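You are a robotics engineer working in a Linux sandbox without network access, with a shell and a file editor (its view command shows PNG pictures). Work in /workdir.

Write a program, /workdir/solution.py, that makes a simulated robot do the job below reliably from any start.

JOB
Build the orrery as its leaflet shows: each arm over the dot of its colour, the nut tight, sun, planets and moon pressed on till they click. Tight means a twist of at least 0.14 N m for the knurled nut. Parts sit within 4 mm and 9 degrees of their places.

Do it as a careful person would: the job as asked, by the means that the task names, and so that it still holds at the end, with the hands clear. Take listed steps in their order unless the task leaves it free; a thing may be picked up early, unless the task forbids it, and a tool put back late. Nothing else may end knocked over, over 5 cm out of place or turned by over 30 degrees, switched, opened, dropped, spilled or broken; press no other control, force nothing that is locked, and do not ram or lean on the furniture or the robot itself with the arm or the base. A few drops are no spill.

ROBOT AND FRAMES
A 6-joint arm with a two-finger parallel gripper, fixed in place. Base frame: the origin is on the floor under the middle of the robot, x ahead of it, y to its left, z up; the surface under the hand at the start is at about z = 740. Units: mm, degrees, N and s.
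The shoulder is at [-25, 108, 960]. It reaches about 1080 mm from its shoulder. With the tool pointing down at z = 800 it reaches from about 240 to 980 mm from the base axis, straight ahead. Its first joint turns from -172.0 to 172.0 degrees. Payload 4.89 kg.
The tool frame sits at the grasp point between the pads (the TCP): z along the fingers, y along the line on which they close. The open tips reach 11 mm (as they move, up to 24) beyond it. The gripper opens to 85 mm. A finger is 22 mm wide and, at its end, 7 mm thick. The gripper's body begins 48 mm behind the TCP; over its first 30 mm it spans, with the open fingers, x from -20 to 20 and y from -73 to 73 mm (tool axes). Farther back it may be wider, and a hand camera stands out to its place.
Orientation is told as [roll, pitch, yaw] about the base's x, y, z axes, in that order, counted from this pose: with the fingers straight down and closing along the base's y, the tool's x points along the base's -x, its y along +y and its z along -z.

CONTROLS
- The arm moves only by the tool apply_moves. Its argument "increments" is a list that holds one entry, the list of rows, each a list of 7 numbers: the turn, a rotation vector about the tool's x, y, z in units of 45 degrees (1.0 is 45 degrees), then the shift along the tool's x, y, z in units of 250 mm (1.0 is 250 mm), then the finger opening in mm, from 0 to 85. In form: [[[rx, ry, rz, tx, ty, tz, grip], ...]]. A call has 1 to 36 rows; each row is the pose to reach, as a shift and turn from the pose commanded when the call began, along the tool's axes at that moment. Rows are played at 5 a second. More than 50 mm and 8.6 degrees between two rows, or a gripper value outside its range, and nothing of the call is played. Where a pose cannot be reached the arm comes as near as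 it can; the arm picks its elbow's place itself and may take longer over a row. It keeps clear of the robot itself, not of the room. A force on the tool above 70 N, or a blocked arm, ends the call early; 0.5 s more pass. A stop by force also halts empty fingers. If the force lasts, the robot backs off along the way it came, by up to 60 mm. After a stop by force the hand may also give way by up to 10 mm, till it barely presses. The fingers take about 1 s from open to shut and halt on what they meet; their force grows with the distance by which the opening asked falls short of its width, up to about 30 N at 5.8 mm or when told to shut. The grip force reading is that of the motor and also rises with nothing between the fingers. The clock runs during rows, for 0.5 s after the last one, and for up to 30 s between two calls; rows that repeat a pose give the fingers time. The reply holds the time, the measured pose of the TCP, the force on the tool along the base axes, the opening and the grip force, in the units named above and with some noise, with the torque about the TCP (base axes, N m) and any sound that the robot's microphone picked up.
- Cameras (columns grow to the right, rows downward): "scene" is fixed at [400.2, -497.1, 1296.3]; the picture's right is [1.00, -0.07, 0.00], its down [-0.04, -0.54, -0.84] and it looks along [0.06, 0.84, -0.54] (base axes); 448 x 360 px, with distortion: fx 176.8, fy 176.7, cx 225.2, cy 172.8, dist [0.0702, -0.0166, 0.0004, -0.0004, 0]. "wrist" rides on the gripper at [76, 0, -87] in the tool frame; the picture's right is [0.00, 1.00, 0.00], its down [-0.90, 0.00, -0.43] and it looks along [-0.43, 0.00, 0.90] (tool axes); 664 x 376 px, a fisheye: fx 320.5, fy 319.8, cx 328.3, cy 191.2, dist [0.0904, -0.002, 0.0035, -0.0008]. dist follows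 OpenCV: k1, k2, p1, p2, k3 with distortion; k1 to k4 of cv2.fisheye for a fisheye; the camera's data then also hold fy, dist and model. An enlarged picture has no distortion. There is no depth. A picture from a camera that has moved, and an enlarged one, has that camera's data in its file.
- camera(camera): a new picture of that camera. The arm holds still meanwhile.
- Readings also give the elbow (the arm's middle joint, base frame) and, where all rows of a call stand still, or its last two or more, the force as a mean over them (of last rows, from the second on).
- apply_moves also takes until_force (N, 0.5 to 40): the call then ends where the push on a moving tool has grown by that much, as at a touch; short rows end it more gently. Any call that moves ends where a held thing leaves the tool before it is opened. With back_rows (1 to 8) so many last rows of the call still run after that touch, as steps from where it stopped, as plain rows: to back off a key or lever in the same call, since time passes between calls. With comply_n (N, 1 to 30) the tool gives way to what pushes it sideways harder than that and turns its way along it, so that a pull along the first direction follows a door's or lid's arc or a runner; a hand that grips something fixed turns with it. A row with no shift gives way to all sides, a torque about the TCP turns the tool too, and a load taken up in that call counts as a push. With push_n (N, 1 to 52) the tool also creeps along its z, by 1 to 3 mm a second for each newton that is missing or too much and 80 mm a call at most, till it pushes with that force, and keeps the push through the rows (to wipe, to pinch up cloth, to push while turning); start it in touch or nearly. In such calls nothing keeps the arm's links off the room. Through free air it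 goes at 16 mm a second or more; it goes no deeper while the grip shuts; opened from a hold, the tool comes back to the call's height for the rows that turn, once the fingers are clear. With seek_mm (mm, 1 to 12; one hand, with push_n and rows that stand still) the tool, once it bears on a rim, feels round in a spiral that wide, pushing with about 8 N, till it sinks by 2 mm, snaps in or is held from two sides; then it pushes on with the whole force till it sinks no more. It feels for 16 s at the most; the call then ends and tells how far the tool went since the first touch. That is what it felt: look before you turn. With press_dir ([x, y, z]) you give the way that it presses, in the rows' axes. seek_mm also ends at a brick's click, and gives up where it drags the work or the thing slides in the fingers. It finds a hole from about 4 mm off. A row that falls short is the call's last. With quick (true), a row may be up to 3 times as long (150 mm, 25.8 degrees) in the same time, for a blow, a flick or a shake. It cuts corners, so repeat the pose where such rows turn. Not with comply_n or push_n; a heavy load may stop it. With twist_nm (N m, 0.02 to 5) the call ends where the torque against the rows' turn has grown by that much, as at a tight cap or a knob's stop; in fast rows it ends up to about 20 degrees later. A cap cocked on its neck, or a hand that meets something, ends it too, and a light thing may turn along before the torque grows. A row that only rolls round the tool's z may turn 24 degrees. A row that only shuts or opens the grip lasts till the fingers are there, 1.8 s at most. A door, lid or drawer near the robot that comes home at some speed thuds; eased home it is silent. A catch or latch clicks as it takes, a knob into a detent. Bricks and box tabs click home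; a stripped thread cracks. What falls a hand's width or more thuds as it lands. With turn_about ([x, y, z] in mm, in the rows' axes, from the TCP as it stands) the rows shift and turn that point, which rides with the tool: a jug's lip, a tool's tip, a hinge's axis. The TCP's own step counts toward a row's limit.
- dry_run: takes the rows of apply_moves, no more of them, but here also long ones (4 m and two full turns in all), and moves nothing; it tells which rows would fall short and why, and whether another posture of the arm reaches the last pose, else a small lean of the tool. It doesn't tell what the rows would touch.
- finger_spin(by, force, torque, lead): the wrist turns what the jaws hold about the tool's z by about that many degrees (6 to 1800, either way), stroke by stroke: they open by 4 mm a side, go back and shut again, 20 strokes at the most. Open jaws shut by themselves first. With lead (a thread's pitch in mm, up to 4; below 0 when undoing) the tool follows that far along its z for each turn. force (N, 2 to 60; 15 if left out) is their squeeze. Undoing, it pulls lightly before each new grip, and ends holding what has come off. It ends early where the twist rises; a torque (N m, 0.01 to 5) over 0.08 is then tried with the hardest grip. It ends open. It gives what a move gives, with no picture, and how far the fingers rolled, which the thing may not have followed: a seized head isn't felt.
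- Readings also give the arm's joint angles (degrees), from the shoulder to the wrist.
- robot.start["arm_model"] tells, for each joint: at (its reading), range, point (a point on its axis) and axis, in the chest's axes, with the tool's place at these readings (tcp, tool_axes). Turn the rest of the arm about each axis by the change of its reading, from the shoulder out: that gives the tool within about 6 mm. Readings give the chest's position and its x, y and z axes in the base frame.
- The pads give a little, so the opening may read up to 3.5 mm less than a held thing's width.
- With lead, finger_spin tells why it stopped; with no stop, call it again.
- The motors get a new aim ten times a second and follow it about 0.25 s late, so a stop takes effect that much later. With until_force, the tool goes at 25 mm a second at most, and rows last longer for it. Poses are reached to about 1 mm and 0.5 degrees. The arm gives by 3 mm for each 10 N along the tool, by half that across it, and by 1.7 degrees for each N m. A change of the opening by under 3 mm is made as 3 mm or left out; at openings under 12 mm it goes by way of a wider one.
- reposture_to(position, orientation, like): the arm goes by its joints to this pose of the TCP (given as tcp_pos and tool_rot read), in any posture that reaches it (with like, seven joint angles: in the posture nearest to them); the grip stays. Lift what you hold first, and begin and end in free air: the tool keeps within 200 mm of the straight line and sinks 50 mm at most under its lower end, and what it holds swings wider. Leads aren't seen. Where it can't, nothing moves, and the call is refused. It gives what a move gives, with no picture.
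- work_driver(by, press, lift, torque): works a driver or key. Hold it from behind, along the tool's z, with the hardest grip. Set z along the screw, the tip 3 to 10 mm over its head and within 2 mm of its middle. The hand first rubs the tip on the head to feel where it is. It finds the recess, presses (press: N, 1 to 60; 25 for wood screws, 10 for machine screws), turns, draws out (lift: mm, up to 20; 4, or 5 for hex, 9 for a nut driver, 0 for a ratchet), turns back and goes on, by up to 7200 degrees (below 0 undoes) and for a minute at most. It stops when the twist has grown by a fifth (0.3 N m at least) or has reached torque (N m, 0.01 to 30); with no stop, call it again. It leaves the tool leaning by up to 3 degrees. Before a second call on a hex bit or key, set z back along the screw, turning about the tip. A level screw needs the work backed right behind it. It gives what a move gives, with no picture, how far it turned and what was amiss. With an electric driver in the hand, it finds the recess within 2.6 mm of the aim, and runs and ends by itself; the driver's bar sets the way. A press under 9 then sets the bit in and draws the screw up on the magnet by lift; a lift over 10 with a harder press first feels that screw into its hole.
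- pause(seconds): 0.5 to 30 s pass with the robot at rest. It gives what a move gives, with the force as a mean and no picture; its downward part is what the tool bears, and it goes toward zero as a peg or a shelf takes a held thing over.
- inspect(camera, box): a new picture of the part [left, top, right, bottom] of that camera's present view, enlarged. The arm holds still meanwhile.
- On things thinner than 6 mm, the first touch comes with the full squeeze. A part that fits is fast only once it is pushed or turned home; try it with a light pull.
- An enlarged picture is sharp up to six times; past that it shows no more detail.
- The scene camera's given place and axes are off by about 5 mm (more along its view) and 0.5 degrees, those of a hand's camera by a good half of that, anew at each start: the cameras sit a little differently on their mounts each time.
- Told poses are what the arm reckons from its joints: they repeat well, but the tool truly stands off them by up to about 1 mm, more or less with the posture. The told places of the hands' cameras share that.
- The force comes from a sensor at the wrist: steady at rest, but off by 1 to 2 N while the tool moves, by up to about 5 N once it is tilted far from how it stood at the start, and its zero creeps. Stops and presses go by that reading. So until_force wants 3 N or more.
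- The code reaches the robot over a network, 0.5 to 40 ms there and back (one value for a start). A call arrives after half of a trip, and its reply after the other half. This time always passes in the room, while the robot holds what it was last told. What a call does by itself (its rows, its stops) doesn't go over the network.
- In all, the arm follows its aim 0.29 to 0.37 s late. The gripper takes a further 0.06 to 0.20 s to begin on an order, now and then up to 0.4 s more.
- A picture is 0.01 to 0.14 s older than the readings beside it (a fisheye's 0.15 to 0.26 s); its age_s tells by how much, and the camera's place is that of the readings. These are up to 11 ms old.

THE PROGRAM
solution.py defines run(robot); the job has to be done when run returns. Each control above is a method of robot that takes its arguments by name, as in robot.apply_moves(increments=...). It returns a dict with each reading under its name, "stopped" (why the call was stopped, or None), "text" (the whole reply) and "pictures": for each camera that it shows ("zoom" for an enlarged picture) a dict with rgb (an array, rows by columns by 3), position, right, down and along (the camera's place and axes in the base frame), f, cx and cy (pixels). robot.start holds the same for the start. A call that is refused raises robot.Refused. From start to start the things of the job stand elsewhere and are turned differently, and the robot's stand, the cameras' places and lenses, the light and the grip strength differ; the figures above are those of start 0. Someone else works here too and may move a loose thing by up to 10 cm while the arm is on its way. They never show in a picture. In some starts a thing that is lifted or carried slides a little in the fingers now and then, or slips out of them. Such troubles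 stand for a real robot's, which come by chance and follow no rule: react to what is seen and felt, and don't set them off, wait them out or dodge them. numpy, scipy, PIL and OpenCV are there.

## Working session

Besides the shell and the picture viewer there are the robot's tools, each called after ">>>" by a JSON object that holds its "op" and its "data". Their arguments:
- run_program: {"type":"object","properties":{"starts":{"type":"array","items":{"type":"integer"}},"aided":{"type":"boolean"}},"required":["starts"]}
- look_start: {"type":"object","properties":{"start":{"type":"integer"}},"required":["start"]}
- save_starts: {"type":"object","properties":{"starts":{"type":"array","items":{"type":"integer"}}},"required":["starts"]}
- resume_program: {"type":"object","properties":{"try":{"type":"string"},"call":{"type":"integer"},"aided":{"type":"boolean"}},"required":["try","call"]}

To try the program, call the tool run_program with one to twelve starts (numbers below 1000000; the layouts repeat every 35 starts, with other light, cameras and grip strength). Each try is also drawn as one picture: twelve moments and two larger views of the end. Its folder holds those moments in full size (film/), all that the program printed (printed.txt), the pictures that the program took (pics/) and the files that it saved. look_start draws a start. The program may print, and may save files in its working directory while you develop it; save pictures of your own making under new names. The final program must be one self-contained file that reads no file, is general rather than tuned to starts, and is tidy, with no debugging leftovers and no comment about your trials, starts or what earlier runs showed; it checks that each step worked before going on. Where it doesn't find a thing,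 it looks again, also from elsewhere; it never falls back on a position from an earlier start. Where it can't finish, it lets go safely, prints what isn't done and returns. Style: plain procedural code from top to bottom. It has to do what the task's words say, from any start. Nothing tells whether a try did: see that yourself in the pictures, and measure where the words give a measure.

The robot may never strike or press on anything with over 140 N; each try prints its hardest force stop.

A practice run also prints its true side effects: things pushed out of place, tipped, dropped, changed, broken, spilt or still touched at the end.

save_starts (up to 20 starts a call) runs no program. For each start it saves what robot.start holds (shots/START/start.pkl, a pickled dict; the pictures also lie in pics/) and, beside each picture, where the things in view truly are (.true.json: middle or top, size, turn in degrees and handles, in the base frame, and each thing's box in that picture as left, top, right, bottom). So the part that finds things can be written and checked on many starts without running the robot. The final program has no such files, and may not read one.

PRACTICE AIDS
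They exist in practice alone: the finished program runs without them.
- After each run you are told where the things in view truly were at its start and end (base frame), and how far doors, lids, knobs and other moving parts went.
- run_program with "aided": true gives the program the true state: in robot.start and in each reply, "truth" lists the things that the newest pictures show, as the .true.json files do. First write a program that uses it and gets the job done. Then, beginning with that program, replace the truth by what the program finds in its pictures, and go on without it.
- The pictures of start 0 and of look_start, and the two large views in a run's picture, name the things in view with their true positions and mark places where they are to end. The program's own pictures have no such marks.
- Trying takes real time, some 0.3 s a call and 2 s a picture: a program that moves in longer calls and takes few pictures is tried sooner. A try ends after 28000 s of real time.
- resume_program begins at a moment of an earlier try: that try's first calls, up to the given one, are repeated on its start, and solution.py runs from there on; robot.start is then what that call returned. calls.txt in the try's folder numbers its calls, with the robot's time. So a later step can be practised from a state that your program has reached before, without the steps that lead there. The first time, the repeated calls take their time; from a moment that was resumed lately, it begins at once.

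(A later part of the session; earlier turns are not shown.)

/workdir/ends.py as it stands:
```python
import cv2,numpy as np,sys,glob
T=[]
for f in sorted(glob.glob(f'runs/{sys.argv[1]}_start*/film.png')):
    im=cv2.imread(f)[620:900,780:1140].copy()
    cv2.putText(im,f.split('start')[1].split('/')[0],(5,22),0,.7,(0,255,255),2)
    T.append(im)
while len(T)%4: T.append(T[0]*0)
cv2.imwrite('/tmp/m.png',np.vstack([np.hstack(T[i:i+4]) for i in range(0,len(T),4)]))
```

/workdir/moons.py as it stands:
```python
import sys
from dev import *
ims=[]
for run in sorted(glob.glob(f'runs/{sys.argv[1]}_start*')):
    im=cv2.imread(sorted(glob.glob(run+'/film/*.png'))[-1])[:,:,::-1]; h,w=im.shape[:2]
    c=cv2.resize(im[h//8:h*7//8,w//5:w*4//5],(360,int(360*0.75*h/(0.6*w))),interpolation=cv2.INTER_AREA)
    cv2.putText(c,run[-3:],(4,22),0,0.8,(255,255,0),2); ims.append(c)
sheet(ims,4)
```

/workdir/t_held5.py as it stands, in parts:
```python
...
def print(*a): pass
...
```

>>> {"op": "run_program", "data": {"starts": [349,350,351,354,356,357,359,376]}}

```text
start 349: the program ran to its end; ended at 2031 s after 775 calls; force stops 0; side effects: none; picture: runs/086_start349/film.png
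truly, at the start (base frame, mm): orrery base middle [721.0, 205.0, 812.0], turned -45.0 degrees; gear wheel middle [531.0, 297.0, 745.0], turned 126.0 degrees; purple arm middle [664.0, 391.0, 786.0], turned 56.0 degrees; orange arm middle [524.0, 524.0, 780.0], turned 72.0 degrees; red arm middle [397.0, 244.0, 774.0], turned -24.0 degrees; blue arm middle [609.0, 486.0, 768.0], turned 51.0 degrees; green arm middle [860.0, 271.0, 762.0], turned 42.0 degrees; black arm middle [536.0, 185.0, 756.0], turned 162.0 degrees; purple planet middle [733.0, -40.0, 755.0], turned 58.0 degrees; orange planet middle [867.0, -75.0, 753.0], turned 146.0 degrees; blue planet middle [595.0, 89.0, 749.0], turned -145.0 degrees; white moon middle [679.0, -17.0, 746.0], turned 146.0 degrees; black planet middle [743.0, -117.0, 746.0], turned 39.0 degrees; knurled nut middle [1052.0, 94.0, 746.0], turned -107.0 degrees; yellow sun middle [918.0, 204.0, 756.0], turned 105.0 degrees; small black knob middle [899.0, -105.0, 750.0], turned -5.0 degrees
truly, at the end (base frame, mm): orrery base middle [721.0, 205.0, 812.0], turned -45.0 degrees; gear wheel middle [721.0, 205.0, 785.0], turned 16.0 degrees; purple arm middle [740.0, 273.0, 836.0], turned 75.0 degrees; orange arm middle [764.0, 163.0, 841.0], turned -45.0 degrees; red arm middle [674.0, 192.0, 848.0], turned -165.0 degrees; blue arm middle [775.0, 219.0, 853.0], turned 15.0 degrees; green arm middle [699.0, 228.0, 860.0], turned 135.0 degrees; black arm middle [715.0, 181.0, 866.0], turned -106.0 degrees; purple planet middle [758.0, 342.0, 889.0], turned 118.0 degrees; orange planet middle [809.0, 119.0, 892.0], turned -147.0 degrees; red planet middle [624.0, 178.0, 887.0], turned 109.0 degrees; blue planet middle [804.0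, 226.0, 888.0], turned -2.0 degrees; white moon middle [835.0, 234.0, 883.0], turned -136.0 degrees; green planet middle [673.0, 253.0, 888.0], turned 94.0 degrees; black planet middle [707.0, 155.0, 885.0], turned 101.0 degrees; knurled nut middle [721.0, 205.0, 869.0], turned -152.0 degrees
Orange planet: it is hemmed in, so others go first.
Green planet: it is hemmed in, so others go first.
Orange arm: the orange arm is no longer in the fingers.
The orrery is built.

start 350: the program ran to its end; ended at 1964 s after 751 calls; force stops 0; side effects: none; picture: runs/086_start350/film.png
truly, at the start (base frame, mm): orrery base middle [776.0, 249.0, 812.0], turned -34.0 degrees; gear wheel middle [683.0, 10.0, 745.0], turned -117.0 degrees; purple arm middle [672.0, 343.0, 786.0], turned 32.0 degrees; orange arm middle [481.0, 239.0, 780.0], turned -47.0 degrees; red arm middle [510.0, 421.0, 774.0], turned 44.0 degrees; blue arm middle [634.0, 429.0, 768.0], turned 21.0 degrees; green arm middle [915.0, 298.0, 762.0], turned -45.0 degrees; black arm middle [604.0, 206.0, 756.0], turned -142.0 degrees; purple planet middle [671.0, 64.0, 755.0], turned 78.0 degrees; orange planet middle [888.0, -3.0, 765.0], turned -91.0 degrees; red planet middle [947.0, 213.0, 747.0], turned -102.0 degrees; blue planet middle [1033.0, 84.0, 761.0], turned -141.0 degrees; green planet middle [803.0, 39.0, 748.0], turned 170.0 degrees; black planet middle [774.0, -30.0, 746.0], turned 139.0 degrees; knurled nut middle [805.0, 412.0, 746.0], turned 7.0 degrees; yellow sun middle [875.0, 104.0, 756.0], turned 30.0 degrees
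truly, at the end (base frame, mm): orrery base middle [776.0, 249.0, 812.0], turned -34.0 degrees; gear wheel middle [776.0, 249.0, 785.0], turned -35.0 degrees; purple arm middle [782.0, 318.0, 836.0], turned 86.0 degrees; orange arm middle [826.0, 215.0, 841.0], turned -34.0 degrees; red arm middle [732.0, 227.0, 848.0], turned -154.0 degrees; blue arm middle [827.0, 272.0, 853.0], turned 25.0 degrees; green arm middle [749.0, 267.0, 860.0], turned 146.0 degrees; black arm middle [774.0, 224.0, 866.0], turned -94.0 degrees; purple planet middle [787.0, 391.0, 889.0], turned 39.0 degrees; orange planet middle [878.0, 179.0, 892.0], turned 38.0 degrees; red planet middle [685.0, 204.0, 887.0], turned -23.0 degrees; blue planet middle [853.0, 284.0, 888.0], turned -57.0 degrees; white moon middle [882.0, 298.0, 883.0], turned -135.0 degrees; green planet middle [720.0, 287.0, 888.0], turned -21.0 degrees; black planet middle [772.0, 197.0, 885.0], turned 151.0 degrees; knurled nut middle [776.0, 249.0, 869.0], turned 16.0 degrees
Blue planet: it is hemmed in, so others go first.
Black planet: the black planet is no longer in the fingers.
Blue planet: the arm cannot get there.
The orrery is built.

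start 351: the program ran to its end; ended at 1902 s after 742 calls; force stops 0; side effects: none; picture: runs/086_start351/film.png
truly, at the start (base frame, mm): orrery base middle [757.0, 311.0, 812.0], turned -45.0 degrees; gear wheel middle [731.0, 75.0, 745.0], turned 78.0 degrees; purple arm middle [737.0, 497.0, 786.0], turned 56.0 degrees; orange arm middle [507.0, 531.0, 780.0], turned 24.0 degrees; red arm middle [605.0, 640.0, 774.0], turned -64.0 degrees; blue arm middle [502.0, 405.0, 768.0], turned 37.0 degrees; green arm middle [822.0, 442.0, 762.0], turned 117.0 degrees; black arm middle [568.0, 199.0, 756.0], turned 61.0 degrees; purple planet middle [1045.0, 119.0, 755.0], turned 61.0 degrees; orange planet middle [891.0, 283.0, 753.0], turned 17.0 degrees; red planet middle [958.0, 339.0, 747.0], turned 86.0 degrees; blue planet middle [658.0, 263.0, 749.0], turned -39.0 degrees; white moon middle [755.0, 152.0, 746.0], turned -94.0 degrees; green planet middle [815.0, 167.0, 748.0], turned 48.0 degrees; knurled nut middle [676.0, 189.0, 746.0], turned 147.0 degrees; yellow sun middle [696.0, 118.0, 756.0], turned -108.0 degrees
truly, at the end (base frame, mm): orrery base middle [757.0, 311.0, 812.0], turned -45.0 degrees; gear wheel middle [757.0, 311.0, 785.0], turned 134.0 degrees; purple arm middle [775.0, 379.0, 836.0], turned 75.0 degrees; orange arm middle [800.0, 269.0, 841.0], turned -45.0 degrees; red arm middle [709.0, 298.0, 848.0], turned -165.0 degrees; blue arm middle [810.0, 325.0, 853.0], turned 14.0 degrees; green arm middle [734.0, 334.0, 860.0], turned 135.0 degrees; black arm middle [750.0, 287.0, 866.0], turned -106.0 degrees; purple planet middle [794.0, 448.0, 889.0], turned -37.0 degrees; orange planet middle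 [844.0, 225.0, 891.0], turned -132.0 degrees; red planet middle [659.0, 284.0, 887.0], turned 96.0 degrees; blue planet middle [839.0, 332.0, 888.0], turned 62.0 degrees; white moon middle [870.0, 340.0, 883.0], turned 84.0 degrees; green planet middle [709.0, 359.0, 888.0], turned -164.0 degrees; black planet middle [743.0, 261.0, 885.0], turned 3.0 degrees; knurled nut middle [757.0, 311.0, 869.0], turned 85.0 degrees
Blue planet: the blue planet is no longer in the fingers.
Black planet: it is hemmed in, so others go first.
The orrery is built.

start 354: the program ran to its end; ended at 1944 s after 730 calls; force stops 0; side effects: none; picture: runs/086_start354/film.png
truly, at the start (base frame, mm): orrery base middle [719.0, 260.0, 812.0], turned 48.0 degrees; gear wheel middle [753.0, -107.0, 745.0], turned -80.0 degrees; purple arm middle [543.0, 168.0, 786.0], turned -71.0 degrees; orange arm middle [449.0, 410.0, 780.0], turned 49.0 degrees; red arm middle [619.0, 345.0, 774.0], turned -147.0 degrees; blue arm middle [455.0, 308.0, 768.0], turned -115.0 degrees; green arm middle [608.0, 459.0, 762.0], turned 171.0 degrees; black arm middle [529.0, 32.0, 756.0], turned 127.0 degrees; purple planet middle [841.0, 82.0, 767.0], turned 148.0 degrees; orange planet middle [742.0, 37.0, 753.0], turned 159.0 degrees; red planet middle [613.0, 59.0, 747.0], turned 146.0 degrees; blue planet middle [806.0, 367.0, 749.0], turned -6.0 degrees; white moon middle [850.0, 307.0, 746.0], turned 37.0 degrees; black planet middle [833.0, 209.0, 746.0], turned 8.0 degrees; yellow sun middle [1043.0, 87.0, 756.0], turned 45.0 degrees; green candle middle [304.0, 446.0, 795.0], turned -45.0 degrees
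truly, at the end (base frame, mm): orrery base middle [719.0, 260.0, 812.0], turned 48.0 degrees; gear wheel middle [720.0, 260.0, 785.0], turned -130.0 degrees; purple arm middle [651.0, 274.0, 836.0], turned 168.0 degrees; orange arm middle [760.0, 305.0, 841.0], turned 48.0 degrees; red arm middle [735.0, 213.0, 848.0], turned -72.0 degrees; blue arm middle [703.0, 313.0, 853.0], turned 108.0 degrees; green arm middle [698.0, 236.0, 860.0], turned -132.0 degrees; black arm middle [744.0, 255.0, 866.0], turned -11.0 degrees; purple planet middle [580.0, 289.0, 889.0], turned -133.0 degrees; orange planet middle [802.0, 352.0, 891.0], turned 144.0 degrees; red planet middle [751.0, 163.0, 887.0], turned -62.0 degrees; blue planet middle [694.0, 341.0, 887.0], turned -149.0 degrees; white moon middle [684.0, 372.0, 882.0], turned 12.0 degrees; green planet middle [674.0, 209.0, 888.0], turned -66.0 degrees; black planet middle [770.0, 250.0, 885.0], turned 12.0 degrees; knurled nut middle [719.0, 260.0, 869.0], turned -15.0 degrees
Moon: the moon is no longer in the fingers.
The orrery is built.

start 356: the program ran to its end; ended at 1815 s after 700 calls; force stops 0; side effects: none; picture: runs/086_start356/film.png
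truly, at the start (base frame, mm): orrery base middle [754.0, 292.0, 812.0], turned 49.0 degrees; gear wheel middle [1027.0, 13.0, 745.0], turned -169.0 degrees; purple arm middle [496.0, 282.0, 786.0], turned -134.0 degrees; orange arm middle [439.0, 408.0, 780.0], turned 49.0 degrees; red arm middle [439.0, 492.0, 774.0], turned 51.0 degrees; blue arm middle [519.0, 389.0, 768.0], turned 48.0 degrees; green arm middle [610.0, 376.0, 762.0], turned 62.0 degrees; black arm middle [574.0, 82.0, 756.0], turned -99.0 degrees; purple planet middle [795.0, 149.0, 755.0], turned -152.0 degrees; orange planet middle [802.0, -70.0, 753.0], turned 74.0 degrees; red planet middle [621.0, 158.0, 747.0], turned 67.0 degrees; blue planet middle [923.0, 247.0, 749.0], turned -138.0 degrees; white moon middle [951.0, 188.0, 746.0], turned 53.0 degrees; green planet middle [882.0, 216.0, 748.0], turned 111.0 degrees; black planet middle [567.0, 268.0, 746.0], turned -157.0 degrees; yellow sun middle [1011.0, 64.0, 756.0], turned -123.0 degrees
truly, at the end (base frame, mm): orrery base middle [754.0, 292.0, 812.0], turned 49.0 degrees; gear wheel middle [754.0, 292.0, 785.0], turned -131.0 degrees; purple arm middle [686.0, 306.0, 836.0], turned 168.0 degrees; orange arm middle [794.0, 337.0, 841.0], turned 49.0 degrees; red arm middle [770.0, 245.0, 848.0], turned -71.0 degrees; blue arm middle [737.0, 345.0, 853.0], turned 109.0 degrees; green arm middle [733.0, 268.0, 860.0], turned -131.0 degrees; black arm middle [778.0, 287.0, 866.0], turned -12.0 degrees; purple planet middle [615.0, 321.0, 889.0], turned 89.0 degrees; orange planet middle [836.0, 384.0, 892.0], turned 9.0 degrees; red planet middle [787.0, 196.0, 887.0], turned 79.0 degrees; blue planet middle [727.0, 373.0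, 888.0], turned 163.0 degrees; white moon middle [717.0, 403.0, 883.0], turned 20.0 degrees; green planet middle [709.0, 241.0, 888.0], turned -49.0 degrees; black planet middle [805.0, 281.0, 885.0], turned -78.0 degrees; knurled nut middle [754.0, 292.0, 869.0], turned -178.0 degrees
Moon: the fingers did not close on the moon.
The orrery is built.

start 357: the program ran to its end; ended at 1862 s after 711 calls; force stops 0; side effects: none; picture: runs/086_start357/film.png
truly, at the start (base frame, mm): orrery base middle [503.0, 526.0, 812.0], turned -43.0 degrees; gear wheel middle [822.0, 294.0, 745.0], turned 72.0 degrees; purple arm middle [399.0, 345.0, 786.0], turned -19.0 degrees; orange arm middle [305.0, 696.0, 780.0], turned 39.0 degrees; red arm middle [237.0, 716.0, 774.0], turned 43.0 degrees; blue arm middle [230.0, 540.0, 768.0], turned 47.0 degrees; green arm middle [461.0, 693.0, 762.0], turned 109.0 degrees; black arm middle [266.0, 427.0, 756.0], turned 169.0 degrees; purple planet middle [737.0, 513.0, 755.0], turned 147.0 degrees; orange planet middle [679.0, 482.0, 753.0], turned -10.0 degrees; red planet middle [583.0, 188.0, 747.0], turned -25.0 degrees; blue planet middle [805.0, 263.0, 752.0], turned -16.0 degrees; white moon middle [817.0, 404.0, 746.0], turned -36.0 degrees; green planet middle [762.0, 275.0, 748.0], turned 24.0 degrees; black planet middle [534.0, 647.0, 746.0], turned 93.0 degrees; knurled nut middle [646.0, 597.0, 746.0], turned -165.0 degrees
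truly, at the end (base frame, mm): orrery base middle [503.0, 526.0, 812.0], turned -43.0 degrees; gear wheel middle [503.0, 526.0, 785.0], turned -100.0 degrees; purple arm middle [519.0, 594.0, 836.0], turned 76.0 degrees; orange arm middle [546.0, 485.0, 842.0], turned -44.0 degrees; red arm middle [455.0, 512.0, 848.0], turned -163.0 degrees; blue arm middle [556.0, 542.0, 853.0], turned 16.0 degrees; green arm middle [479.0, 549.0, 860.0], turned 136.0 degrees; black arm middle [497.0, 502.0, 866.0], turned -104.0 degrees; purple planet middle [537.0, 664.0, 889.0], turned 127.0 degrees; orange planet middle [591.0, 442.0, 892.0], turned -150.0 degrees; red planet middle [406.0, 496.0, 887.0], turned 38.0 degrees; blue planet middle [584.0, 550.0, 888.0], turned 109.0 degrees; green planet middle [454.0, 573.0, 888.0], turned 45.0 degrees; black planet middle [490.0, 475.0, 885.0], turned 152.0 degrees; knurled nut middle [503.0, 526.0, 869.0], turned -89.0 degrees; yellow sun middle [503.0, 526.0, 898.0], turned -90.0 degrees
The orrery is built.

start 359: the program ran to its end; ended at 1893 s after 729 calls; force stops 0; side effects: none; picture: runs/086_start359/film.png
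truly, at the start (base frame, mm): orrery base middle [536.0, 495.0, 812.0], turned -152.0 degrees; gear wheel middle [282.0, 407.0, 745.0], turned -24.0 degrees; purple arm middle [337.0, 569.0, 786.0], turned 44.0 degrees; orange arm middle [425.0, 765.0, 780.0], turned 23.0 degrees; red arm middle [218.0, 624.0, 774.0], turned 27.0 degrees; blue arm middle [318.0, 621.0, 768.0], turned 46.0 degrees; green arm middle [501.0, 695.0, 762.0], turned -97.0 degrees; black arm middle [395.0, 551.0, 756.0], turned 31.0 degrees; purple planet middle [547.0, 255.0, 755.0], turned -62.0 degrees; orange planet middle [748.0, 479.0, 753.0], turned -43.0 degrees; red planet middle [411.0, 439.0, 747.0], turned -153.0 degrees; blue planet middle [569.0, 354.0, 749.0], turned 39.0 degrees; green planet middle [732.0, 532.0, 748.0], turned -128.0 degrees; black planet middle [802.0, 254.0, 746.0], turned 130.0 degrees; knurled nut middle [735.0, 502.0, 746.0], turned 92.0 degrees; yellow sun middle [643.0, 590.0, 756.0], turned 76.0 degrees
truly, at the end (base frame, mm): orrery base middle [536.0, 495.0, 812.0], turned -152.0 degrees; gear wheel middle [536.0, 495.0, 785.0], turned 87.0 degrees; purple arm middle [595.0, 458.0, 836.0], turned -32.0 degrees; orange arm middle [483.0, 467.0, 841.0], turned -152.0 degrees; red arm middle [537.0, 545.0, 848.0], turned 88.0 degrees; blue arm middle [534.0, 440.0, 853.0], turned -92.0 degrees; green arm middle [565.0, 510.0, 860.0], turned 28.0 degrees; black arm middle [515.0, 508.0, 866.0], turned 149.0 degrees; purple planet middle [656.0, 419.0, 889.0], turned -84.0 degrees; orange planet middle [428.0, 437.0, 892.0], turned -147.0 degrees; red planet middle [539.0, 597.0, 887.0], turned 173.0 degrees; blue planet middle [532.0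, 410.0, 888.0], turned 79.0 degrees; white moon middle [531.0, 379.0, 883.0], turned 61.0 degrees; green planet middle [596.0, 526.0, 888.0], turned 48.0 degrees; black planet middle [491.0, 522.0, 884.0], turned -144.0 degrees; knurled nut middle [536.0, 495.0, 869.0], turned 88.0 degrees
Moon: it is hemmed in, so others go first.
Green planet: it is hemmed in, so others go first.
The orrery is built.

start 376: the program ran to its end; ended at 1828 s after 709 calls; force stops 0; side effects: none; picture: runs/086_start376/film.png
truly, at the start (base frame, mm): orrery base middle [615.0, 311.0, 812.0], turned -45.0 degrees; gear wheel middle [528.0, 153.0, 745.0], turned -157.0 degrees; purple arm middle [522.0, 404.0, 786.0], turned 43.0 degrees; orange arm middle [408.0, 214.0, 780.0], turned -40.0 degrees; red arm middle [463.0, 629.0, 774.0], turned -125.0 degrees; blue arm middle [540.0, 515.0, 768.0], turned 47.0 degrees; green arm middle [691.0, 477.0, 762.0], turned 145.0 degrees; black arm middle [401.0, 463.0, 756.0], turned -117.0 degrees; purple planet middle [771.0, 187.0, 767.0], turned 77.0 degrees; orange planet middle [615.0, 116.0, 753.0], turned 86.0 degrees; blue planet middle [519.0, 143.0, 758.0], turned -45.0 degrees; white moon middle [685.0, 15.0, 746.0], turned 75.0 degrees; green planet middle [773.0, 400.0, 748.0], turned -71.0 degrees; black planet middle [720.0, 245.0, 746.0], turned -109.0 degrees; knurled nut middle [799.0, 335.0, 746.0], turned -148.0 degrees; yellow sun middle [952.0, 240.0, 756.0], turned -32.0 degrees
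truly, at the end (base frame, mm): orrery base middle [615.0, 311.0, 812.0], turned -45.0 degrees; gear wheel middle [615.0, 311.0, 785.0], turned -106.0 degrees; purple arm middle [634.0, 379.0, 836.0], turned 75.0 degrees; orange arm middle [658.0, 269.0, 841.0], turned -44.0 degrees; red arm middle [568.0, 298.0, 848.0], turned -164.0 degrees; blue arm middle [669.0, 325.0, 853.0], turned 15.0 degrees; green arm middle [592.0, 335.0, 860.0], turned 135.0 degrees; black arm middle [609.0, 288.0, 866.0], turned -106.0 degrees; purple planet middle [653.0, 448.0, 889.0], turned -123.0 degrees; orange planet middle [703.0, 225.0, 892.0], turned -34.0 degrees; red planet middle [518.0, 283.0, 887.0], turned -145.0 degrees; blue planet middle [698.0, 333.0, 888.0], turned -86.0 degrees; green planet middle [567.0, 360.0, 888.0], turned 50.0 degrees; black planet middle [601.0, 261.0, 885.0], turned -112.0 degrees; knurled nut middle [615.0, 311.0, 869.0], turned -149.0 degrees; yellow sun middle [615.0, 311.0, 898.0], turned 89.0 degrees
Sun: it is hemmed in, so others go first.
Red planet: it is hemmed in, so others go first.
The orrery is built.
```

```bash
cd /workdir && python3 ends.py 086 && cp /tmp/m.png /tmp/m_ends.png && python3 moons.py 086 && cp /tmp/m.png /tmp/m_moons.png
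```

```text
(no output)
```

View /tmp/m_ends.png

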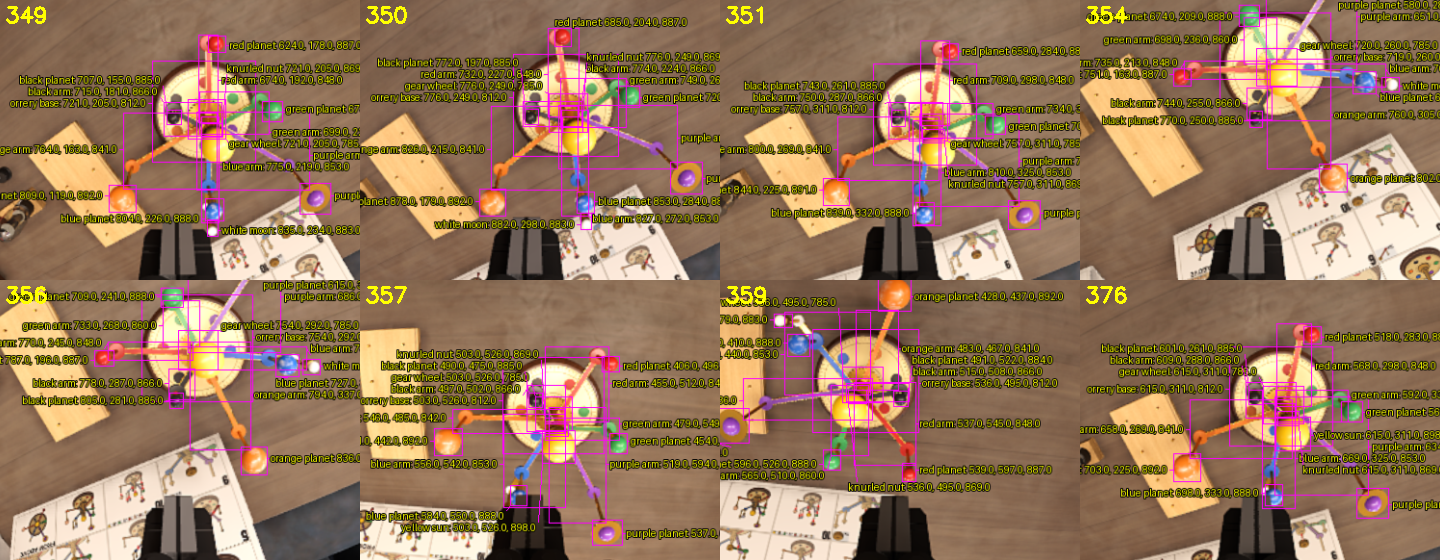

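View /tmp/m_moons.png

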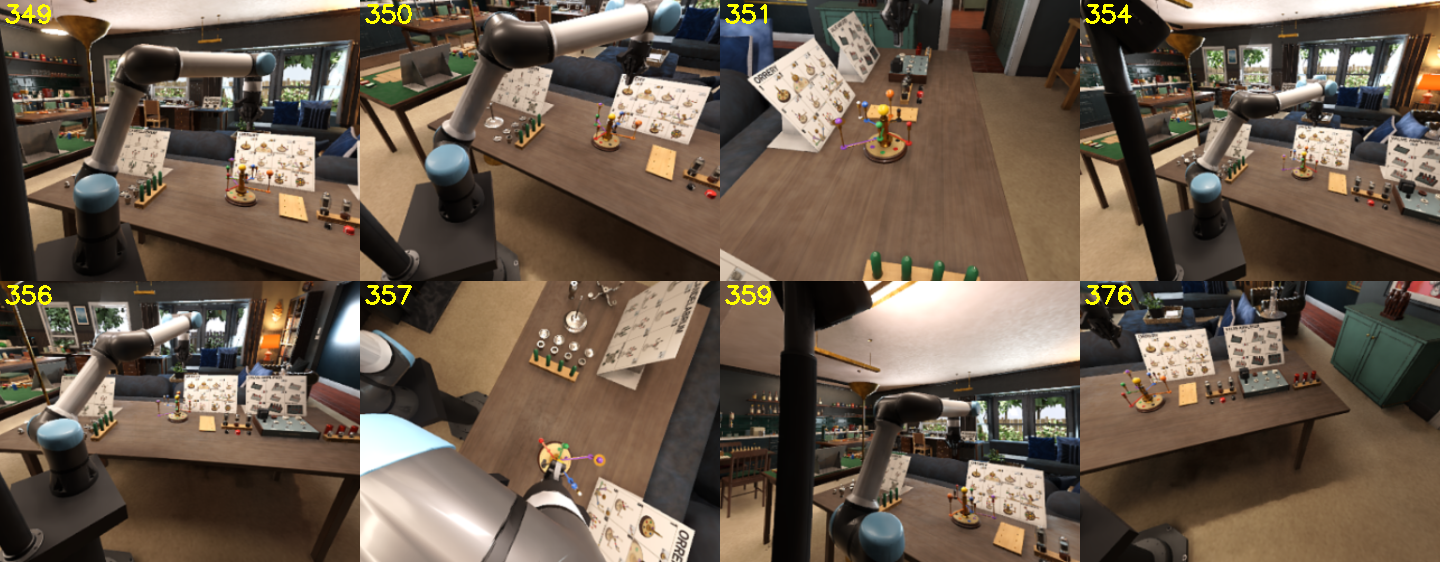

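```bash
cd /workdir && python3 - <<'E'
import glob,cv2,numpy as np
ims=[]
for s in (357,376):
    f=sorted(glob.glob(f'runs/086_start{s}/pics/*.png'),key=lambda p:int(p.split('/')[-1].split('_')[0]))[-8:]
    print([x.split('/')[-1] for x in f])
    row=[cv2.resize(cv2.imread(x),(200,200)) for x in f]
    ims.append(np.hstack(row))
cv2.imwrite('/tmp/m.png',np.vstack(ims))
E
```

```text
['679_zoom.png', '681_zoom.png', '684_zoom.png', '700_zoom.png', '702_zoom.png', '708_zoom.png', '710_zoom.png', '712_zoom.png']
['677_zoom.png', '679_zoom.png', '681_zoom.png', '699_zoom.png', '701_zoom.png', '708_zoom.png', '710_zoom.png', '712_zoom.png']
```

View /tmp/m.png

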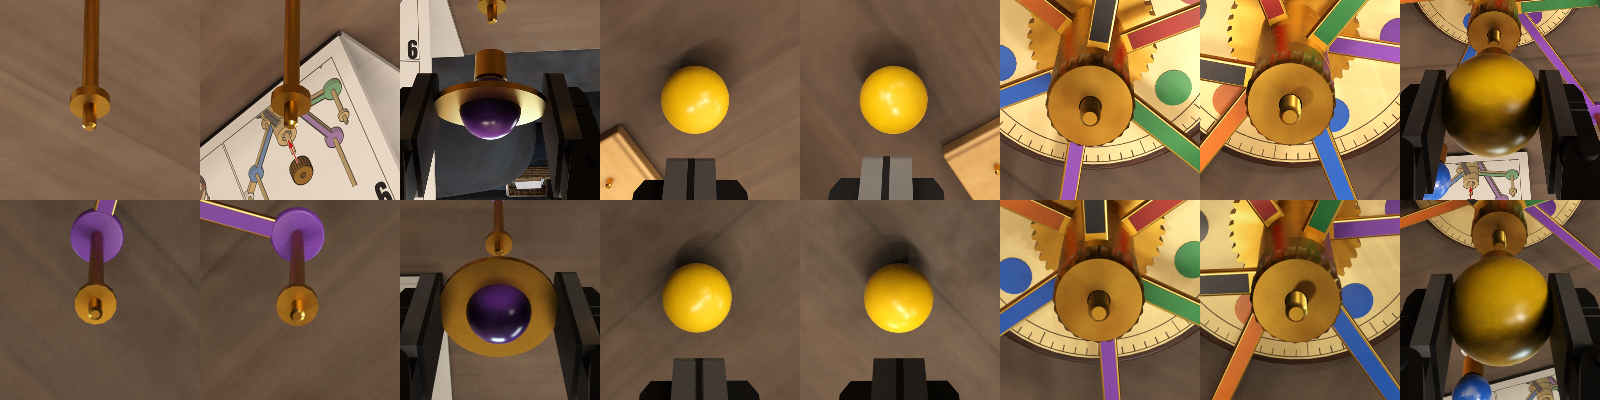

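>>> {"op": "run_program", "data": {"starts": [360,364,365,368,370,372,374,377]}}

```text
start 360: the program ran to its end; ended at 2284 s after 845 calls; force stops 0; side effects: none; picture: runs/087_start360/film.png
truly, at the start (base frame, mm): orrery base middle [696.0, 334.0, 812.0], turned -51.0 degrees; gear wheel middle [628.0, 68.0, 745.0], turned 108.0 degrees; purple arm middle [689.0, 522.0, 786.0], turned -150.0 degrees; orange arm middle [451.0, 460.0, 780.0], turned 31.0 degrees; red arm middle [372.0, 308.0, 774.0], turned -131.0 degrees; blue arm middle [505.0, 393.0, 768.0], turned 65.0 degrees; green arm middle [605.0, 580.0, 762.0], turned -32.0 degrees; black arm middle [817.0, 399.0, 756.0], turned -66.0 degrees; purple planet middle [848.0, 284.0, 755.0], turned -8.0 degrees; orange planet middle [790.0, 248.0, 753.0], turned 49.0 degrees; blue planet middle [554.0, 189.0, 749.0], turned -100.0 degrees; white moon middle [586.0, 71.0, 751.0], turned 97.0 degrees; green planet middle [623.0, 190.0, 748.0], turned -87.0 degrees; knurled nut middle [542.0, 221.0, 746.0], turned -5.0 degrees; yellow sun middle [788.0, 87.0, 768.0], turned 146.0 degrees
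truly, at the end (base frame, mm): orrery base middle [696.0, 334.0, 812.0], turned -51.0 degrees; gear wheel middle [696.0, 334.0, 785.0], turned -53.0 degrees; purple arm middle [720.0, 400.0, 836.0], turned 69.0 degrees; orange arm middle [734.0, 287.0, 841.0], turned -51.0 degrees; red arm middle [647.0, 326.0, 848.0], turned -171.0 degrees; blue arm middle [751.0, 343.0, 853.0], turned 9.0 degrees; green arm middle [675.0, 359.0, 860.0], turned 130.0 degrees; black arm middle [687.0, 311.0, 866.0], turned -111.0 degrees; purple planet middle [746.0, 467.0, 889.0], turned 170.0 degrees; orange planet middle [773.0, 238.0, 892.0], turned -172.0 degrees; red planet middle [596.0, 318.0, 887.0], turned 76.0 degrees; blue planet middle [780.0, 348.0, 887.0], turned -19.0 degrees; green planet middle [653.0, 387.0, 888.0], turned -105.0 degrees; black planet middle [678.0, 285.0, 885.0], turned 32.0 degrees; knurled nut middle [696.0, 334.0, 869.0], turned -90.0 degrees; yellow sun middle [696.0, 334.0, 898.0], turned 5.0 degrees
Red planet: it is hemmed in, so others go first.
Black arm: the black arm is no longer in the fingers.
Nut: the nut is no longer in the fingers.
Red planet: the red planet is not on its pin.
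The orrery is built.

start 364: the program ran to its end; ended at 2048 s after 819 calls; force stops 0; side effects: none; picture: runs/087_start364/film.png
truly, at the start (base frame, mm): orrery base middle [644.0, 356.0, 812.0], turned -45.0 degrees; gear wheel middle [669.0, 197.0, 745.0], turned -26.0 degrees; purple arm middle [535.0, 158.0, 786.0], turned -44.0 degrees; orange arm middle [512.0, 580.0, 780.0], turned 31.0 degrees; red arm middle [421.0, 598.0, 774.0], turned 52.0 degrees; blue arm middle [489.0, 449.0, 768.0], turned 51.0 degrees; green arm middle [576.0, 460.0, 762.0], turned 45.0 degrees; black arm middle [483.0, 307.0, 756.0], turned -70.0 degrees; purple planet middle [761.0, 259.0, 755.0], turned -108.0 degrees; orange planet middle [826.0, 394.0, 753.0], turned -158.0 degrees; red planet middle [970.0, 287.0, 747.0], turned -29.0 degrees; blue planet middle [698.0, 457.0, 749.0], turned 54.0 degrees; green planet middle [905.0, 159.0, 748.0], turned -5.0 degrees; black planet middle [948.0, 172.0, 746.0], turned 83.0 degrees; knurled nut middle [585.0, 557.0, 746.0], turned -128.0 degrees; yellow sun middle [814.0, 306.0, 756.0], turned 95.0 degrees
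truly, at the end (base frame, mm): orrery base middle [644.0, 356.0, 812.0], turned -45.0 degrees; gear wheel middle [644.0, 356.0, 785.0], turned -48.0 degrees; purple arm middle [663.0, 424.0, 836.0], turned 74.0 degrees; orange arm middle [686.0, 313.0, 841.0], turned -46.0 degrees; red arm middle [596.0, 344.0, 848.0], turned -166.0 degrees; blue arm middle [698.0, 370.0, 853.0], turned 14.0 degrees; green arm middle [622.0, 380.0, 860.0], turned 134.0 degrees; black arm middle [638.0, 332.0, 866.0], turned -106.0 degrees; purple planet middle [682.0, 493.0, 889.0], turned 133.0 degrees; orange planet middle [729.0, 268.0, 892.0], turned -81.0 degrees; red planet middle [546.0, 330.0, 887.0], turned -56.0 degrees; blue planet middle [727.0, 377.0, 887.0], turned 29.0 degrees; white moon middle [758.0, 385.0, 882.0], turned 90.0 degrees; green planet middle [597.0, 405.0, 888.0], turned -87.0 degrees; black planet middle [630.0, 306.0, 885.0], turned 66.0 degrees; knurled nut middle [644.0, 356.0, 869.0], turned -147.0 degrees
Sun: it is hemmed in, so others go first.
Red planet: the red planet is no longer in the fingers.
The orrery is built.

start 365: the program ran to its end; ended at 2000 s after 774 calls; force stops 0; side effects: none; picture: runs/087_start365/film.png
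truly, at the start (base frame, mm): orrery base middle [764.0, 231.0, 812.0], turned -47.0 degrees; gear wheel middle [643.0, -107.0, 745.0], turned -142.0 degrees; purple arm middle [601.0, 285.0, 786.0], turned 51.0 degrees; orange arm middle [524.0, 429.0, 780.0], turned 35.0 degrees; red arm middle [504.0, 207.0, 774.0], turned -57.0 degrees; blue arm middle [537.0, 339.0, 768.0], turned 30.0 degrees; green arm middle [676.0, 425.0, 762.0], turned 149.0 degrees; black arm middle [572.0, 75.0, 756.0], turned 129.0 degrees; purple planet middle [799.0, 86.0, 755.0], turned -67.0 degrees; orange planet middle [962.0, 177.0, 753.0], turned 26.0 degrees; knurled nut middle [683.0, 146.0, 746.0], turned -105.0 degrees; yellow sun middle [813.0, -68.0, 756.0], turned 82.0 degrees; green candle middle [382.0, 453.0, 795.0], turned -45.0 degrees; green candle middle [339.0, 410.0, 795.0], turned -45.0 degrees; sconce middle [345.0, 518.0, 759.0], turned -45.0 degrees; sconce middle [295.0, 468.0, 759.0], turned -45.0 degrees
truly, at the end (base frame, mm): orrery base middle [764.0, 230.0, 812.0], turned -47.0 degrees; gear wheel middle [763.0, 230.0, 785.0], turned 17.0 degrees; purple arm middle [784.0, 297.0, 836.0], turned 73.0 degrees; orange arm middle [805.0, 186.0, 841.0], turned -47.0 degrees; red arm middle [715.0, 219.0, 848.0], turned -167.0 degrees; blue arm middle [818.0, 242.0, 853.0], turned 12.0 degrees; green arm middle [741.0, 254.0, 860.0], turned 133.0 degrees; black arm middle [756.0, 207.0, 866.0], turned -107.0 degrees; purple planet middle [806.0, 366.0, 889.0], turned -106.0 degrees; orange planet middle [847.0, 140.0, 892.0], turned -65.0 degrees; red planet middle [665.0, 207.0, 887.0], turned -83.0 degrees; blue planet middle [847.0, 248.0,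 888.0], turned 117.0 degrees; white moon middle [878.0, 255.0, 883.0], turned -142.0 degrees; green planet middle [717.0, 280.0, 888.0], turned 81.0 degrees; black planet middle [748.0, 180.0, 885.0], turned 62.0 degrees; knurled nut middle [764.0, 230.0, 869.0], turned 12.0 degrees
Orange planet: it is hemmed in, so others go first.
Moon: the fingers did not close on the moon.
Black planet: it is hemmed in, so others go first.
Black planet: the fingers did not close on the black planet.
Purple planet: the purple planet did not slide down its pin.
The orrery is built.

start 368: the program ran to its end; ended at 1971 s after 771 calls; force stops 0; side effects: none; picture: runs/087_start368/film.png
truly, at the start (base frame, mm): orrery base middle [667.0, 154.0, 812.0], turned -21.0 degrees; gear wheel middle [736.0, -22.0, 745.0], turned -43.0 degrees; purple arm middle [595.0, 297.0, 786.0], turned 32.0 degrees; orange arm middle [529.0, 351.0, 780.0], turned 43.0 degrees; red arm middle [416.0, 432.0, 774.0], turned 50.0 degrees; blue arm middle [392.0, 236.0, 768.0], turned -96.0 degrees; green arm middle [546.0, 520.0, 762.0], turned 133.0 degrees; black arm middle [482.0, 173.0, 756.0], turned -151.0 degrees; purple planet middle [838.0, 295.0, 755.0], turned 164.0 degrees; orange planet middle [881.0, 159.0, 766.0], turned -59.0 degrees; red planet middle [764.0, 350.0, 747.0], turned 153.0 degrees; blue planet middle [922.0, 135.0, 761.0], turned -61.0 degrees; white moon middle [893.0, 263.0, 746.0], turned -139.0 degrees; green planet middle [933.0, 59.0, 748.0], turned -71.0 degrees; black planet middle [820.0, 218.0, 746.0], turned 111.0 degrees; knurled nut middle [733.0, 403.0, 746.0], turned 127.0 degrees
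truly, at the end (base frame, mm): orrery base middle [667.0, 154.0, 812.0], turned -21.0 degrees; gear wheel middle [667.0, 154.0, 785.0], turned -23.0 degrees; purple arm middle [657.0, 223.0, 836.0], turned 98.0 degrees; orange arm middle [723.0, 132.0, 841.0], turned -22.0 degrees; red arm middle [628.0, 123.0, 848.0], turned -142.0 degrees; blue arm middle [711.0, 188.0, 853.0], turned 38.0 degrees; green arm middle [637.0, 166.0, 860.0], turned 158.0 degrees; black arm middle [671.0, 130.0, 866.0], turned -82.0 degrees; purple planet middle [647.0, 295.0, 889.0], turned -171.0 degrees; orange planet middle [781.0, 109.0, 892.0], turned -73.0 degrees; red planet middle [587.0, 91.0, 887.0], turned -123.0 degrees; blue planet middle [734.0, 206.0, 888.0], turned 158.0 degrees; white moon middle [759.0, 226.0, 883.0], turned -149.0 degrees; green planet middle [604.0, 179.0, 888.0], turned 150.0 degrees; black planet middle [675.0, 102.0, 885.0], turned -39.0 degrees; knurled nut middle [667.0, 154.0, 869.0], turned 85.0 degrees
Sun: it is hemmed in, so others go first.
Orange planet: it is hemmed in, so others go first.
Blue planet: it is hemmed in, so others go first.
Green planet: it is hemmed in, so others go first.
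Black planet: the fingers did not close on the black planet.
Red arm: the red arm is no longer in the fingers.
The orrery is built.

start 370: the program ran to its end; ended at 2037 s after 752 calls; force stops 0; side effects: none; picture: runs/087_start370/film.png
truly, at the start (base frame, mm): orrery base middle [642.0, 298.0, 812.0], turned -44.0 degrees; gear wheel middle [603.0, 102.0, 745.0], turned 66.0 degrees; purple arm middle [556.0, 439.0, 786.0], turned 47.0 degrees; orange arm middle [463.0, 538.0, 780.0], turned 62.0 degrees; red arm middle [384.0, 159.0, 774.0], turned -84.0 degrees; blue arm middle [522.0, 479.0, 768.0], turned 48.0 degrees; green arm middle [475.0, 246.0, 762.0], turned -85.0 degrees; black arm middle [677.0, 463.0, 756.0], turned 87.0 degrees; purple planet middle [557.0, 177.0, 755.0], turned -39.0 degrees; orange planet middle [912.0, 225.0, 766.0], turned 137.0 degrees; blue planet middle [835.0, 256.0, 760.0], turned 14.0 degrees; green planet middle [796.0, 293.0, 748.0], turned 83.0 degrees; knurled nut middle [732.0, 384.0, 746.0], turned -53.0 degrees; yellow sun middle [628.0, 62.0, 756.0], turned -43.0 degrees; green candle middle [269.0, 481.0, 795.0], turned -45.0 degrees; green candle middle [311.0, 523.0, 795.0], turned -45.0 degrees
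truly, at the end (base frame, mm): orrery base middle [642.0, 298.0, 812.0], turned -44.0 degrees; gear wheel middle [642.0, 298.0, 785.0], turned -46.0 degrees; purple arm middle [659.0, 366.0, 836.0], turned 76.0 degrees; orange arm middle [686.0, 257.0, 841.0], turned -43.0 degrees; red arm middle [595.0, 283.0, 848.0], turned -163.0 degrees; blue arm middle [695.0, 313.0, 853.0], turned 16.0 degrees; green arm middle [618.0, 321.0, 860.0], turned 136.0 degrees; black arm middle [636.0, 274.0, 866.0], turned -103.0 degrees; purple planet middle [677.0, 436.0, 889.0], turned -57.0 degrees; orange planet middle [731.0, 214.0, 892.0], turned -87.0 degrees; red planet middle [545.0, 268.0, 887.0], turned -128.0 degrees; blue planet middle [723.0, 321.0, 888.0], turned 93.0 degrees; green planet middle [593.0, 345.0, 888.0], turned -178.0 degrees; black planet middle [630.0, 247.0, 885.0], turned 81.0 degrees; knurled nut middle [642.0, 298.0, 869.0], turned -134.0 degrees; yellow sun middle [642.0, 298.0, 898.0], turned -143.0 degrees
Orange planet: it is hemmed in, so others go first.
Blue planet: it is hemmed in, so others go first.
Black planet: it is hemmed in, so others go first.
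Blue arm: the blue arm is no longer in the fingers.
The orrery is built.

start 372: the program ran to its end; ended at 1884 s after 714 calls; force stops 0; side effects: none; picture: runs/087_start372/film.png
truly, at the start (base frame, mm): orrery base middle [486.0, 642.0, 812.0], turned 134.0 degrees; gear wheel middle [294.0, 465.0, 745.0], turned -130.0 degrees; purple arm middle [286.0, 950.0, 786.0], turned -9.0 degrees; orange arm middle [108.0, 800.0, 780.0], turned 25.0 degrees; red arm middle [310.0, 758.0, 774.0], turned -132.0 degrees; blue arm middle [166.0, 745.0, 768.0], turned 42.0 degrees; green arm middle [374.0, 565.0, 762.0], turned -70.0 degrees; black arm middle [279.0, 584.0, 756.0], turned -142.0 degrees; purple planet middle [635.0, 445.0, 755.0], turned 62.0 degrees; orange planet middle [635.0, 570.0, 753.0], turned 103.0 degrees; red planet middle [562.0, 500.0, 759.0], turned -24.0 degrees; blue planet middle [428.0, 344.0, 749.0], turned 18.0 degrees; white moon middle [431.0, 486.0, 746.0], turned 145.0 degrees; green planet middle [713.0, 532.0, 748.0], turned -148.0 degrees; black planet middle [375.0, 484.0, 746.0], turned -76.0 degrees; knurled nut middle [749.0, 482.0, 746.0], turned -30.0 degrees
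truly, at the end (base frame, mm): orrery base middle [487.0, 642.0, 812.0], turned 134.0 degrees; gear wheel middle [487.0, 642.0, 785.0], turned 16.0 degrees; purple arm middle [468.0, 575.0, 836.0], turned -106.0 degrees; orange arm middle [444.0, 685.0, 841.0], turned 135.0 degrees; red arm middle [535.0, 655.0, 848.0], turned 15.0 degrees; blue arm middle [433.0, 629.0, 853.0], turned -166.0 degrees; green arm middle [509.0, 619.0, 860.0], turned -46.0 degrees; black arm middle [493.0, 666.0, 866.0], turned 74.0 degrees; purple planet middle [448.0, 505.0, 889.0], turned -58.0 degrees; orange planet middle [400.0, 730.0, 892.0], turned 65.0 degrees; red planet middle [585.0, 668.0, 887.0], turned 148.0 degrees; blue planet middle [404.0, 622.0, 888.0], turned 138.0 degrees; white moon middle [373.0, 615.0, 883.0], turned 19.0 degrees; green planet middle [534.0, 593.0, 888.0], turned 131.0 degrees; black planet middle [501.0, 693.0, 884.0], turned 51.0 degrees; knurled nut middle [487.0, 642.0, 869.0], turned -14.0 degrees
Red planet: it is hemmed in, so others go first.
The orrery is built.

start 374: the program ran to its end; ended at 1811 s after 709 calls; force stops 0; side effects: none; picture: runs/087_start374/film.png
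truly, at the start (base frame, mm): orrery base middle [721.0, 205.0, 812.0], turned -45.0 degrees; gear wheel middle [806.0, 301.0, 745.0], turned 62.0 degrees; purple arm middle [494.0, 264.0, 786.0], turned 39.0 degrees; orange arm middle [535.0, 148.0, 780.0], turned -129.0 degrees; red arm middle [505.0, 402.0, 774.0], turned 12.0 degrees; blue arm middle [633.0, 468.0, 768.0], turned -34.0 degrees; green arm middle [586.0, 67.0, 762.0], turned 44.0 degrees; black arm middle [407.0, 337.0, 756.0], turned 135.0 degrees; purple planet middle [1005.0, 8.0, 755.0], turned 127.0 degrees; orange planet middle [707.0, -9.0, 753.0], turned 167.0 degrees; blue planet middle [724.0, -47.0, 749.0], turned 78.0 degrees; white moon middle [917.0, 216.0, 746.0], turned -154.0 degrees; green planet middle [800.0, -49.0, 748.0], turned -173.0 degrees; yellow sun middle [796.0, 283.0, 764.0], turned 68.0 degrees; green candle middle [382.0, 453.0, 795.0], turned -45.0 degrees; green candle middle [339.0, 410.0, 795.0], turned -45.0 degrees
truly, at the end (base frame, mm): orrery base middle [739.0, 112.0, 812.0], turned -47.0 degrees; gear wheel middle [739.0, 112.0, 785.0], turned 130.0 degrees; purple arm middle [759.0, 179.0, 836.0], turned 74.0 degrees; orange arm middle [780.0, 68.0, 841.0], turned -47.0 degrees; red arm middle [692.0, 99.0, 848.0], turned -166.0 degrees; blue arm middle [793.0, 124.0, 853.0], turned 13.0 degrees; green arm middle [717.0, 135.0, 860.0], turned 133.0 degrees; black arm middle [732.0, 88.0, 866.0], turned -107.0 degrees; purple planet middle [780.0, 248.0, 889.0], turned 87.0 degrees; orange planet middle [823.0, 21.0, 891.0], turned 0.0 degrees; red planet middle [641.0, 87.0, 887.0], turned 110.0 degrees; blue planet middle [822.0, 130.0,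 888.0], turned -23.0 degrees; white moon middle [853.0, 137.0, 883.0], turned 108.0 degrees; green planet middle [692.0, 161.0, 888.0], turned 25.0 degrees; black planet middle [724.0, 61.0, 885.0], turned -40.0 degrees; knurled nut middle [739.0, 112.0, 869.0], turned 123.0 degrees
The orrery is built.

start 377: the program ran to its end; ended at 1836 s after 713 calls; force stops 0; side effects: none; picture: runs/087_start377/film.png
truly, at the start (base frame, mm): orrery base middle [686.0, 324.0, 812.0], turned -39.0 degrees; gear wheel middle [992.0, 117.0, 745.0], turned 30.0 degrees; purple arm middle [423.0, 248.0, 786.0], turned -64.0 degrees; orange arm middle [477.0, 509.0, 780.0], turned 36.0 degrees; red arm middle [457.0, 616.0, 774.0], turned 8.0 degrees; blue arm middle [479.0, 431.0, 768.0], turned 45.0 degrees; green arm middle [745.0, 490.0, 762.0], turned -39.0 degrees; black arm middle [600.0, 474.0, 756.0], turned 112.0 degrees; purple planet middle [728.0, 98.0, 755.0], turned 7.0 degrees; orange planet middle [762.0, 36.0, 752.0], turned 101.0 degrees; red planet middle [823.0, 195.0, 759.0], turned -17.0 degrees; blue planet middle [633.0, 202.0, 749.0], turned 177.0 degrees; white moon middle [489.0, 283.0, 746.0], turned 112.0 degrees; green planet middle [872.0, 275.0, 748.0], turned -142.0 degrees; black planet middle [937.0, 182.0, 758.0], turned -127.0 degrees; knurled nut middle [825.0, 398.0, 746.0], turned 98.0 degrees
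truly, at the end (base frame, mm): orrery base middle [687.0, 324.0, 812.0], turned -39.0 degrees; gear wheel middle [687.0, 324.0, 785.0], turned -99.0 degrees; purple arm middle [697.0, 393.0, 836.0], turned 81.0 degrees; orange arm middle [733.0, 286.0, 842.0], turned -39.0 degrees; red arm middle [641.0, 305.0, 848.0], turned -158.0 degrees; blue arm middle [738.0, 343.0, 853.0], turned 21.0 degrees; green arm middle [661.0, 344.0, 860.0], turned 141.0 degrees; black arm middle [682.0, 299.0, 866.0], turned -100.0 degrees; purple planet middle [708.0, 464.0, 889.0], turned -14.0 degrees; orange planet middle [782.0, 246.0, 892.0], turned 119.0 degrees; red planet middle [592.0, 286.0, 887.0], turned 54.0 degrees; blue planet middle [766.0, 354.0, 888.0], turned -84.0 degrees; white moon middle [796.0, 365.0, 883.0], turned -9.0 degrees; green planet middle [633.0, 367.0, 888.0], turned -20.0 degrees; black planet middle [678.0, 272.0, 885.0], turned 36.0 degrees; knurled nut middle [687.0, 324.0, 869.0], turned 98.0 degrees
Red planet: it is hemmed in, so others go first.
Black planet: it is hemmed in, so others go first.
The orrery is built.
```

```bash
cd /workdir && cat ends.py; ls runs/087_start360 runs/087_start360/film; python3 ends.py 087 && cp /tmp/m.png /tmp/m_ends.png; grep -n -i -m12 "click\|finger_spin" runs/087_start360/calls.txt | cut -c1-260; tail -3 runs/087_start360/calls.txt | cut -c1-250
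```

```text
import cv2,numpy as np,sys,glob
T=[]
for f in sorted(glob.glob(f'runs/{sys.argv[1]}_start*/film.png')):
    im=cv2.imread(f)[620:900,780:1140].copy()
    cv2.putText(im,f.split('start')[1].split('/')[0],(5,22),0,.7,(0,255,255),2)
    T.append(im)
while len(T)%4: T.append(T[0]*0)
cv2.imwrite('/tmp/m.png',np.vstack([np.hstack(T[i:i+4]) for i in range(0,len(T),4)]))
runs/087_start360:
calls.txt
film
film.png
pics
printed.txt
solution.py

runs/087_start360/film:
00_0s.png
01_56s.png
02_119s.png
03_206s.png
04_335s.png
05_531s.png
06_743s.png
07_1024s.png
08_1295s.png
09_1654s.png
10_1933s.png
11_2284s.png
483:483 1294.7 s finger_spin
485:485 1351.0 s finger_spin
487:487 1414.8 s finger_spin
843 2279.5 s apply_moves
844 2282.2 s apply_moves
845 2284.1 s apply_moves
```

View /tmp/m_ends.png

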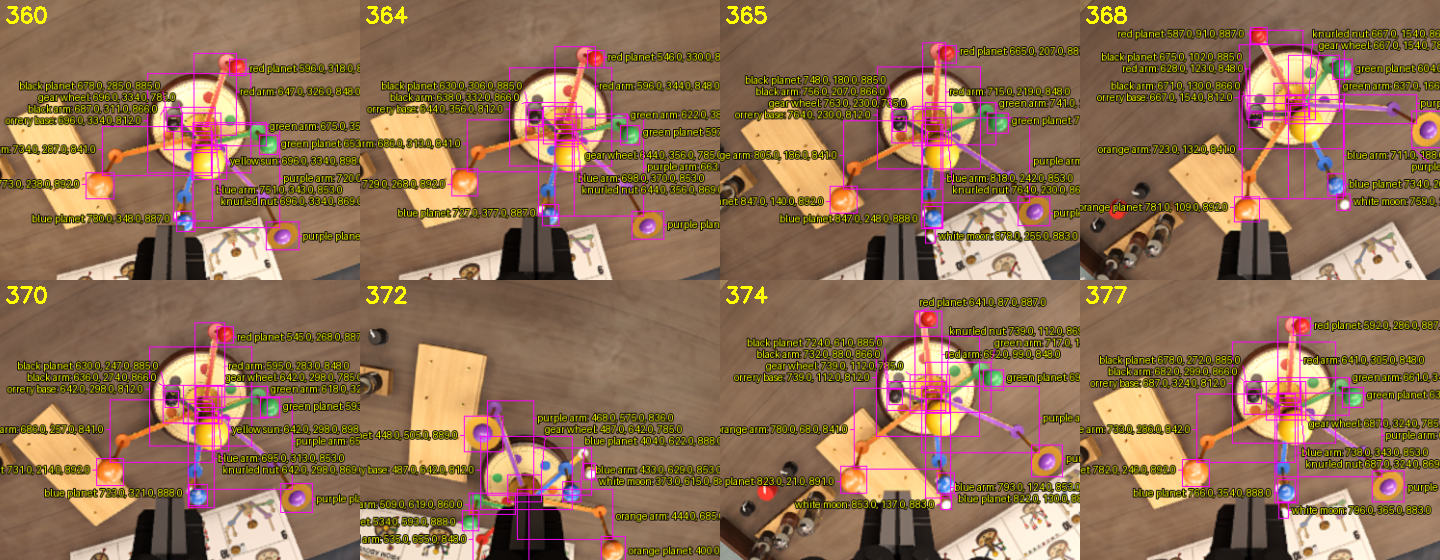

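```bash
cd /workdir && python3 - <<'E'
import glob,cv2,numpy as np
ims=[]
for r in ('086_start357','086_start376','087_start360','087_start370','087_start372'):
    f=sorted(glob.glob(f'runs/{r}/film/*.png'))[-1]
    im=cv2.imread(f); print(r,im.shape)
    im=cv2.resize(im,(512,384)); cv2.putText(im,r[-3:],(5,22),0,.7,(0,255,255),2); ims.append(im)
ims.append(ims[0]*0)
cv2.imwrite('/tmp/m.png',np.vstack([np.hstack(ims[:3]),np.hstack(ims[3:])]))
E
```

```text
086_start357 (400, 640, 3)
086_start376 (400, 640, 3)
087_start360 (400, 640, 3)
087_start370 (400, 640, 3)
087_start372 (400, 640, 3)
```

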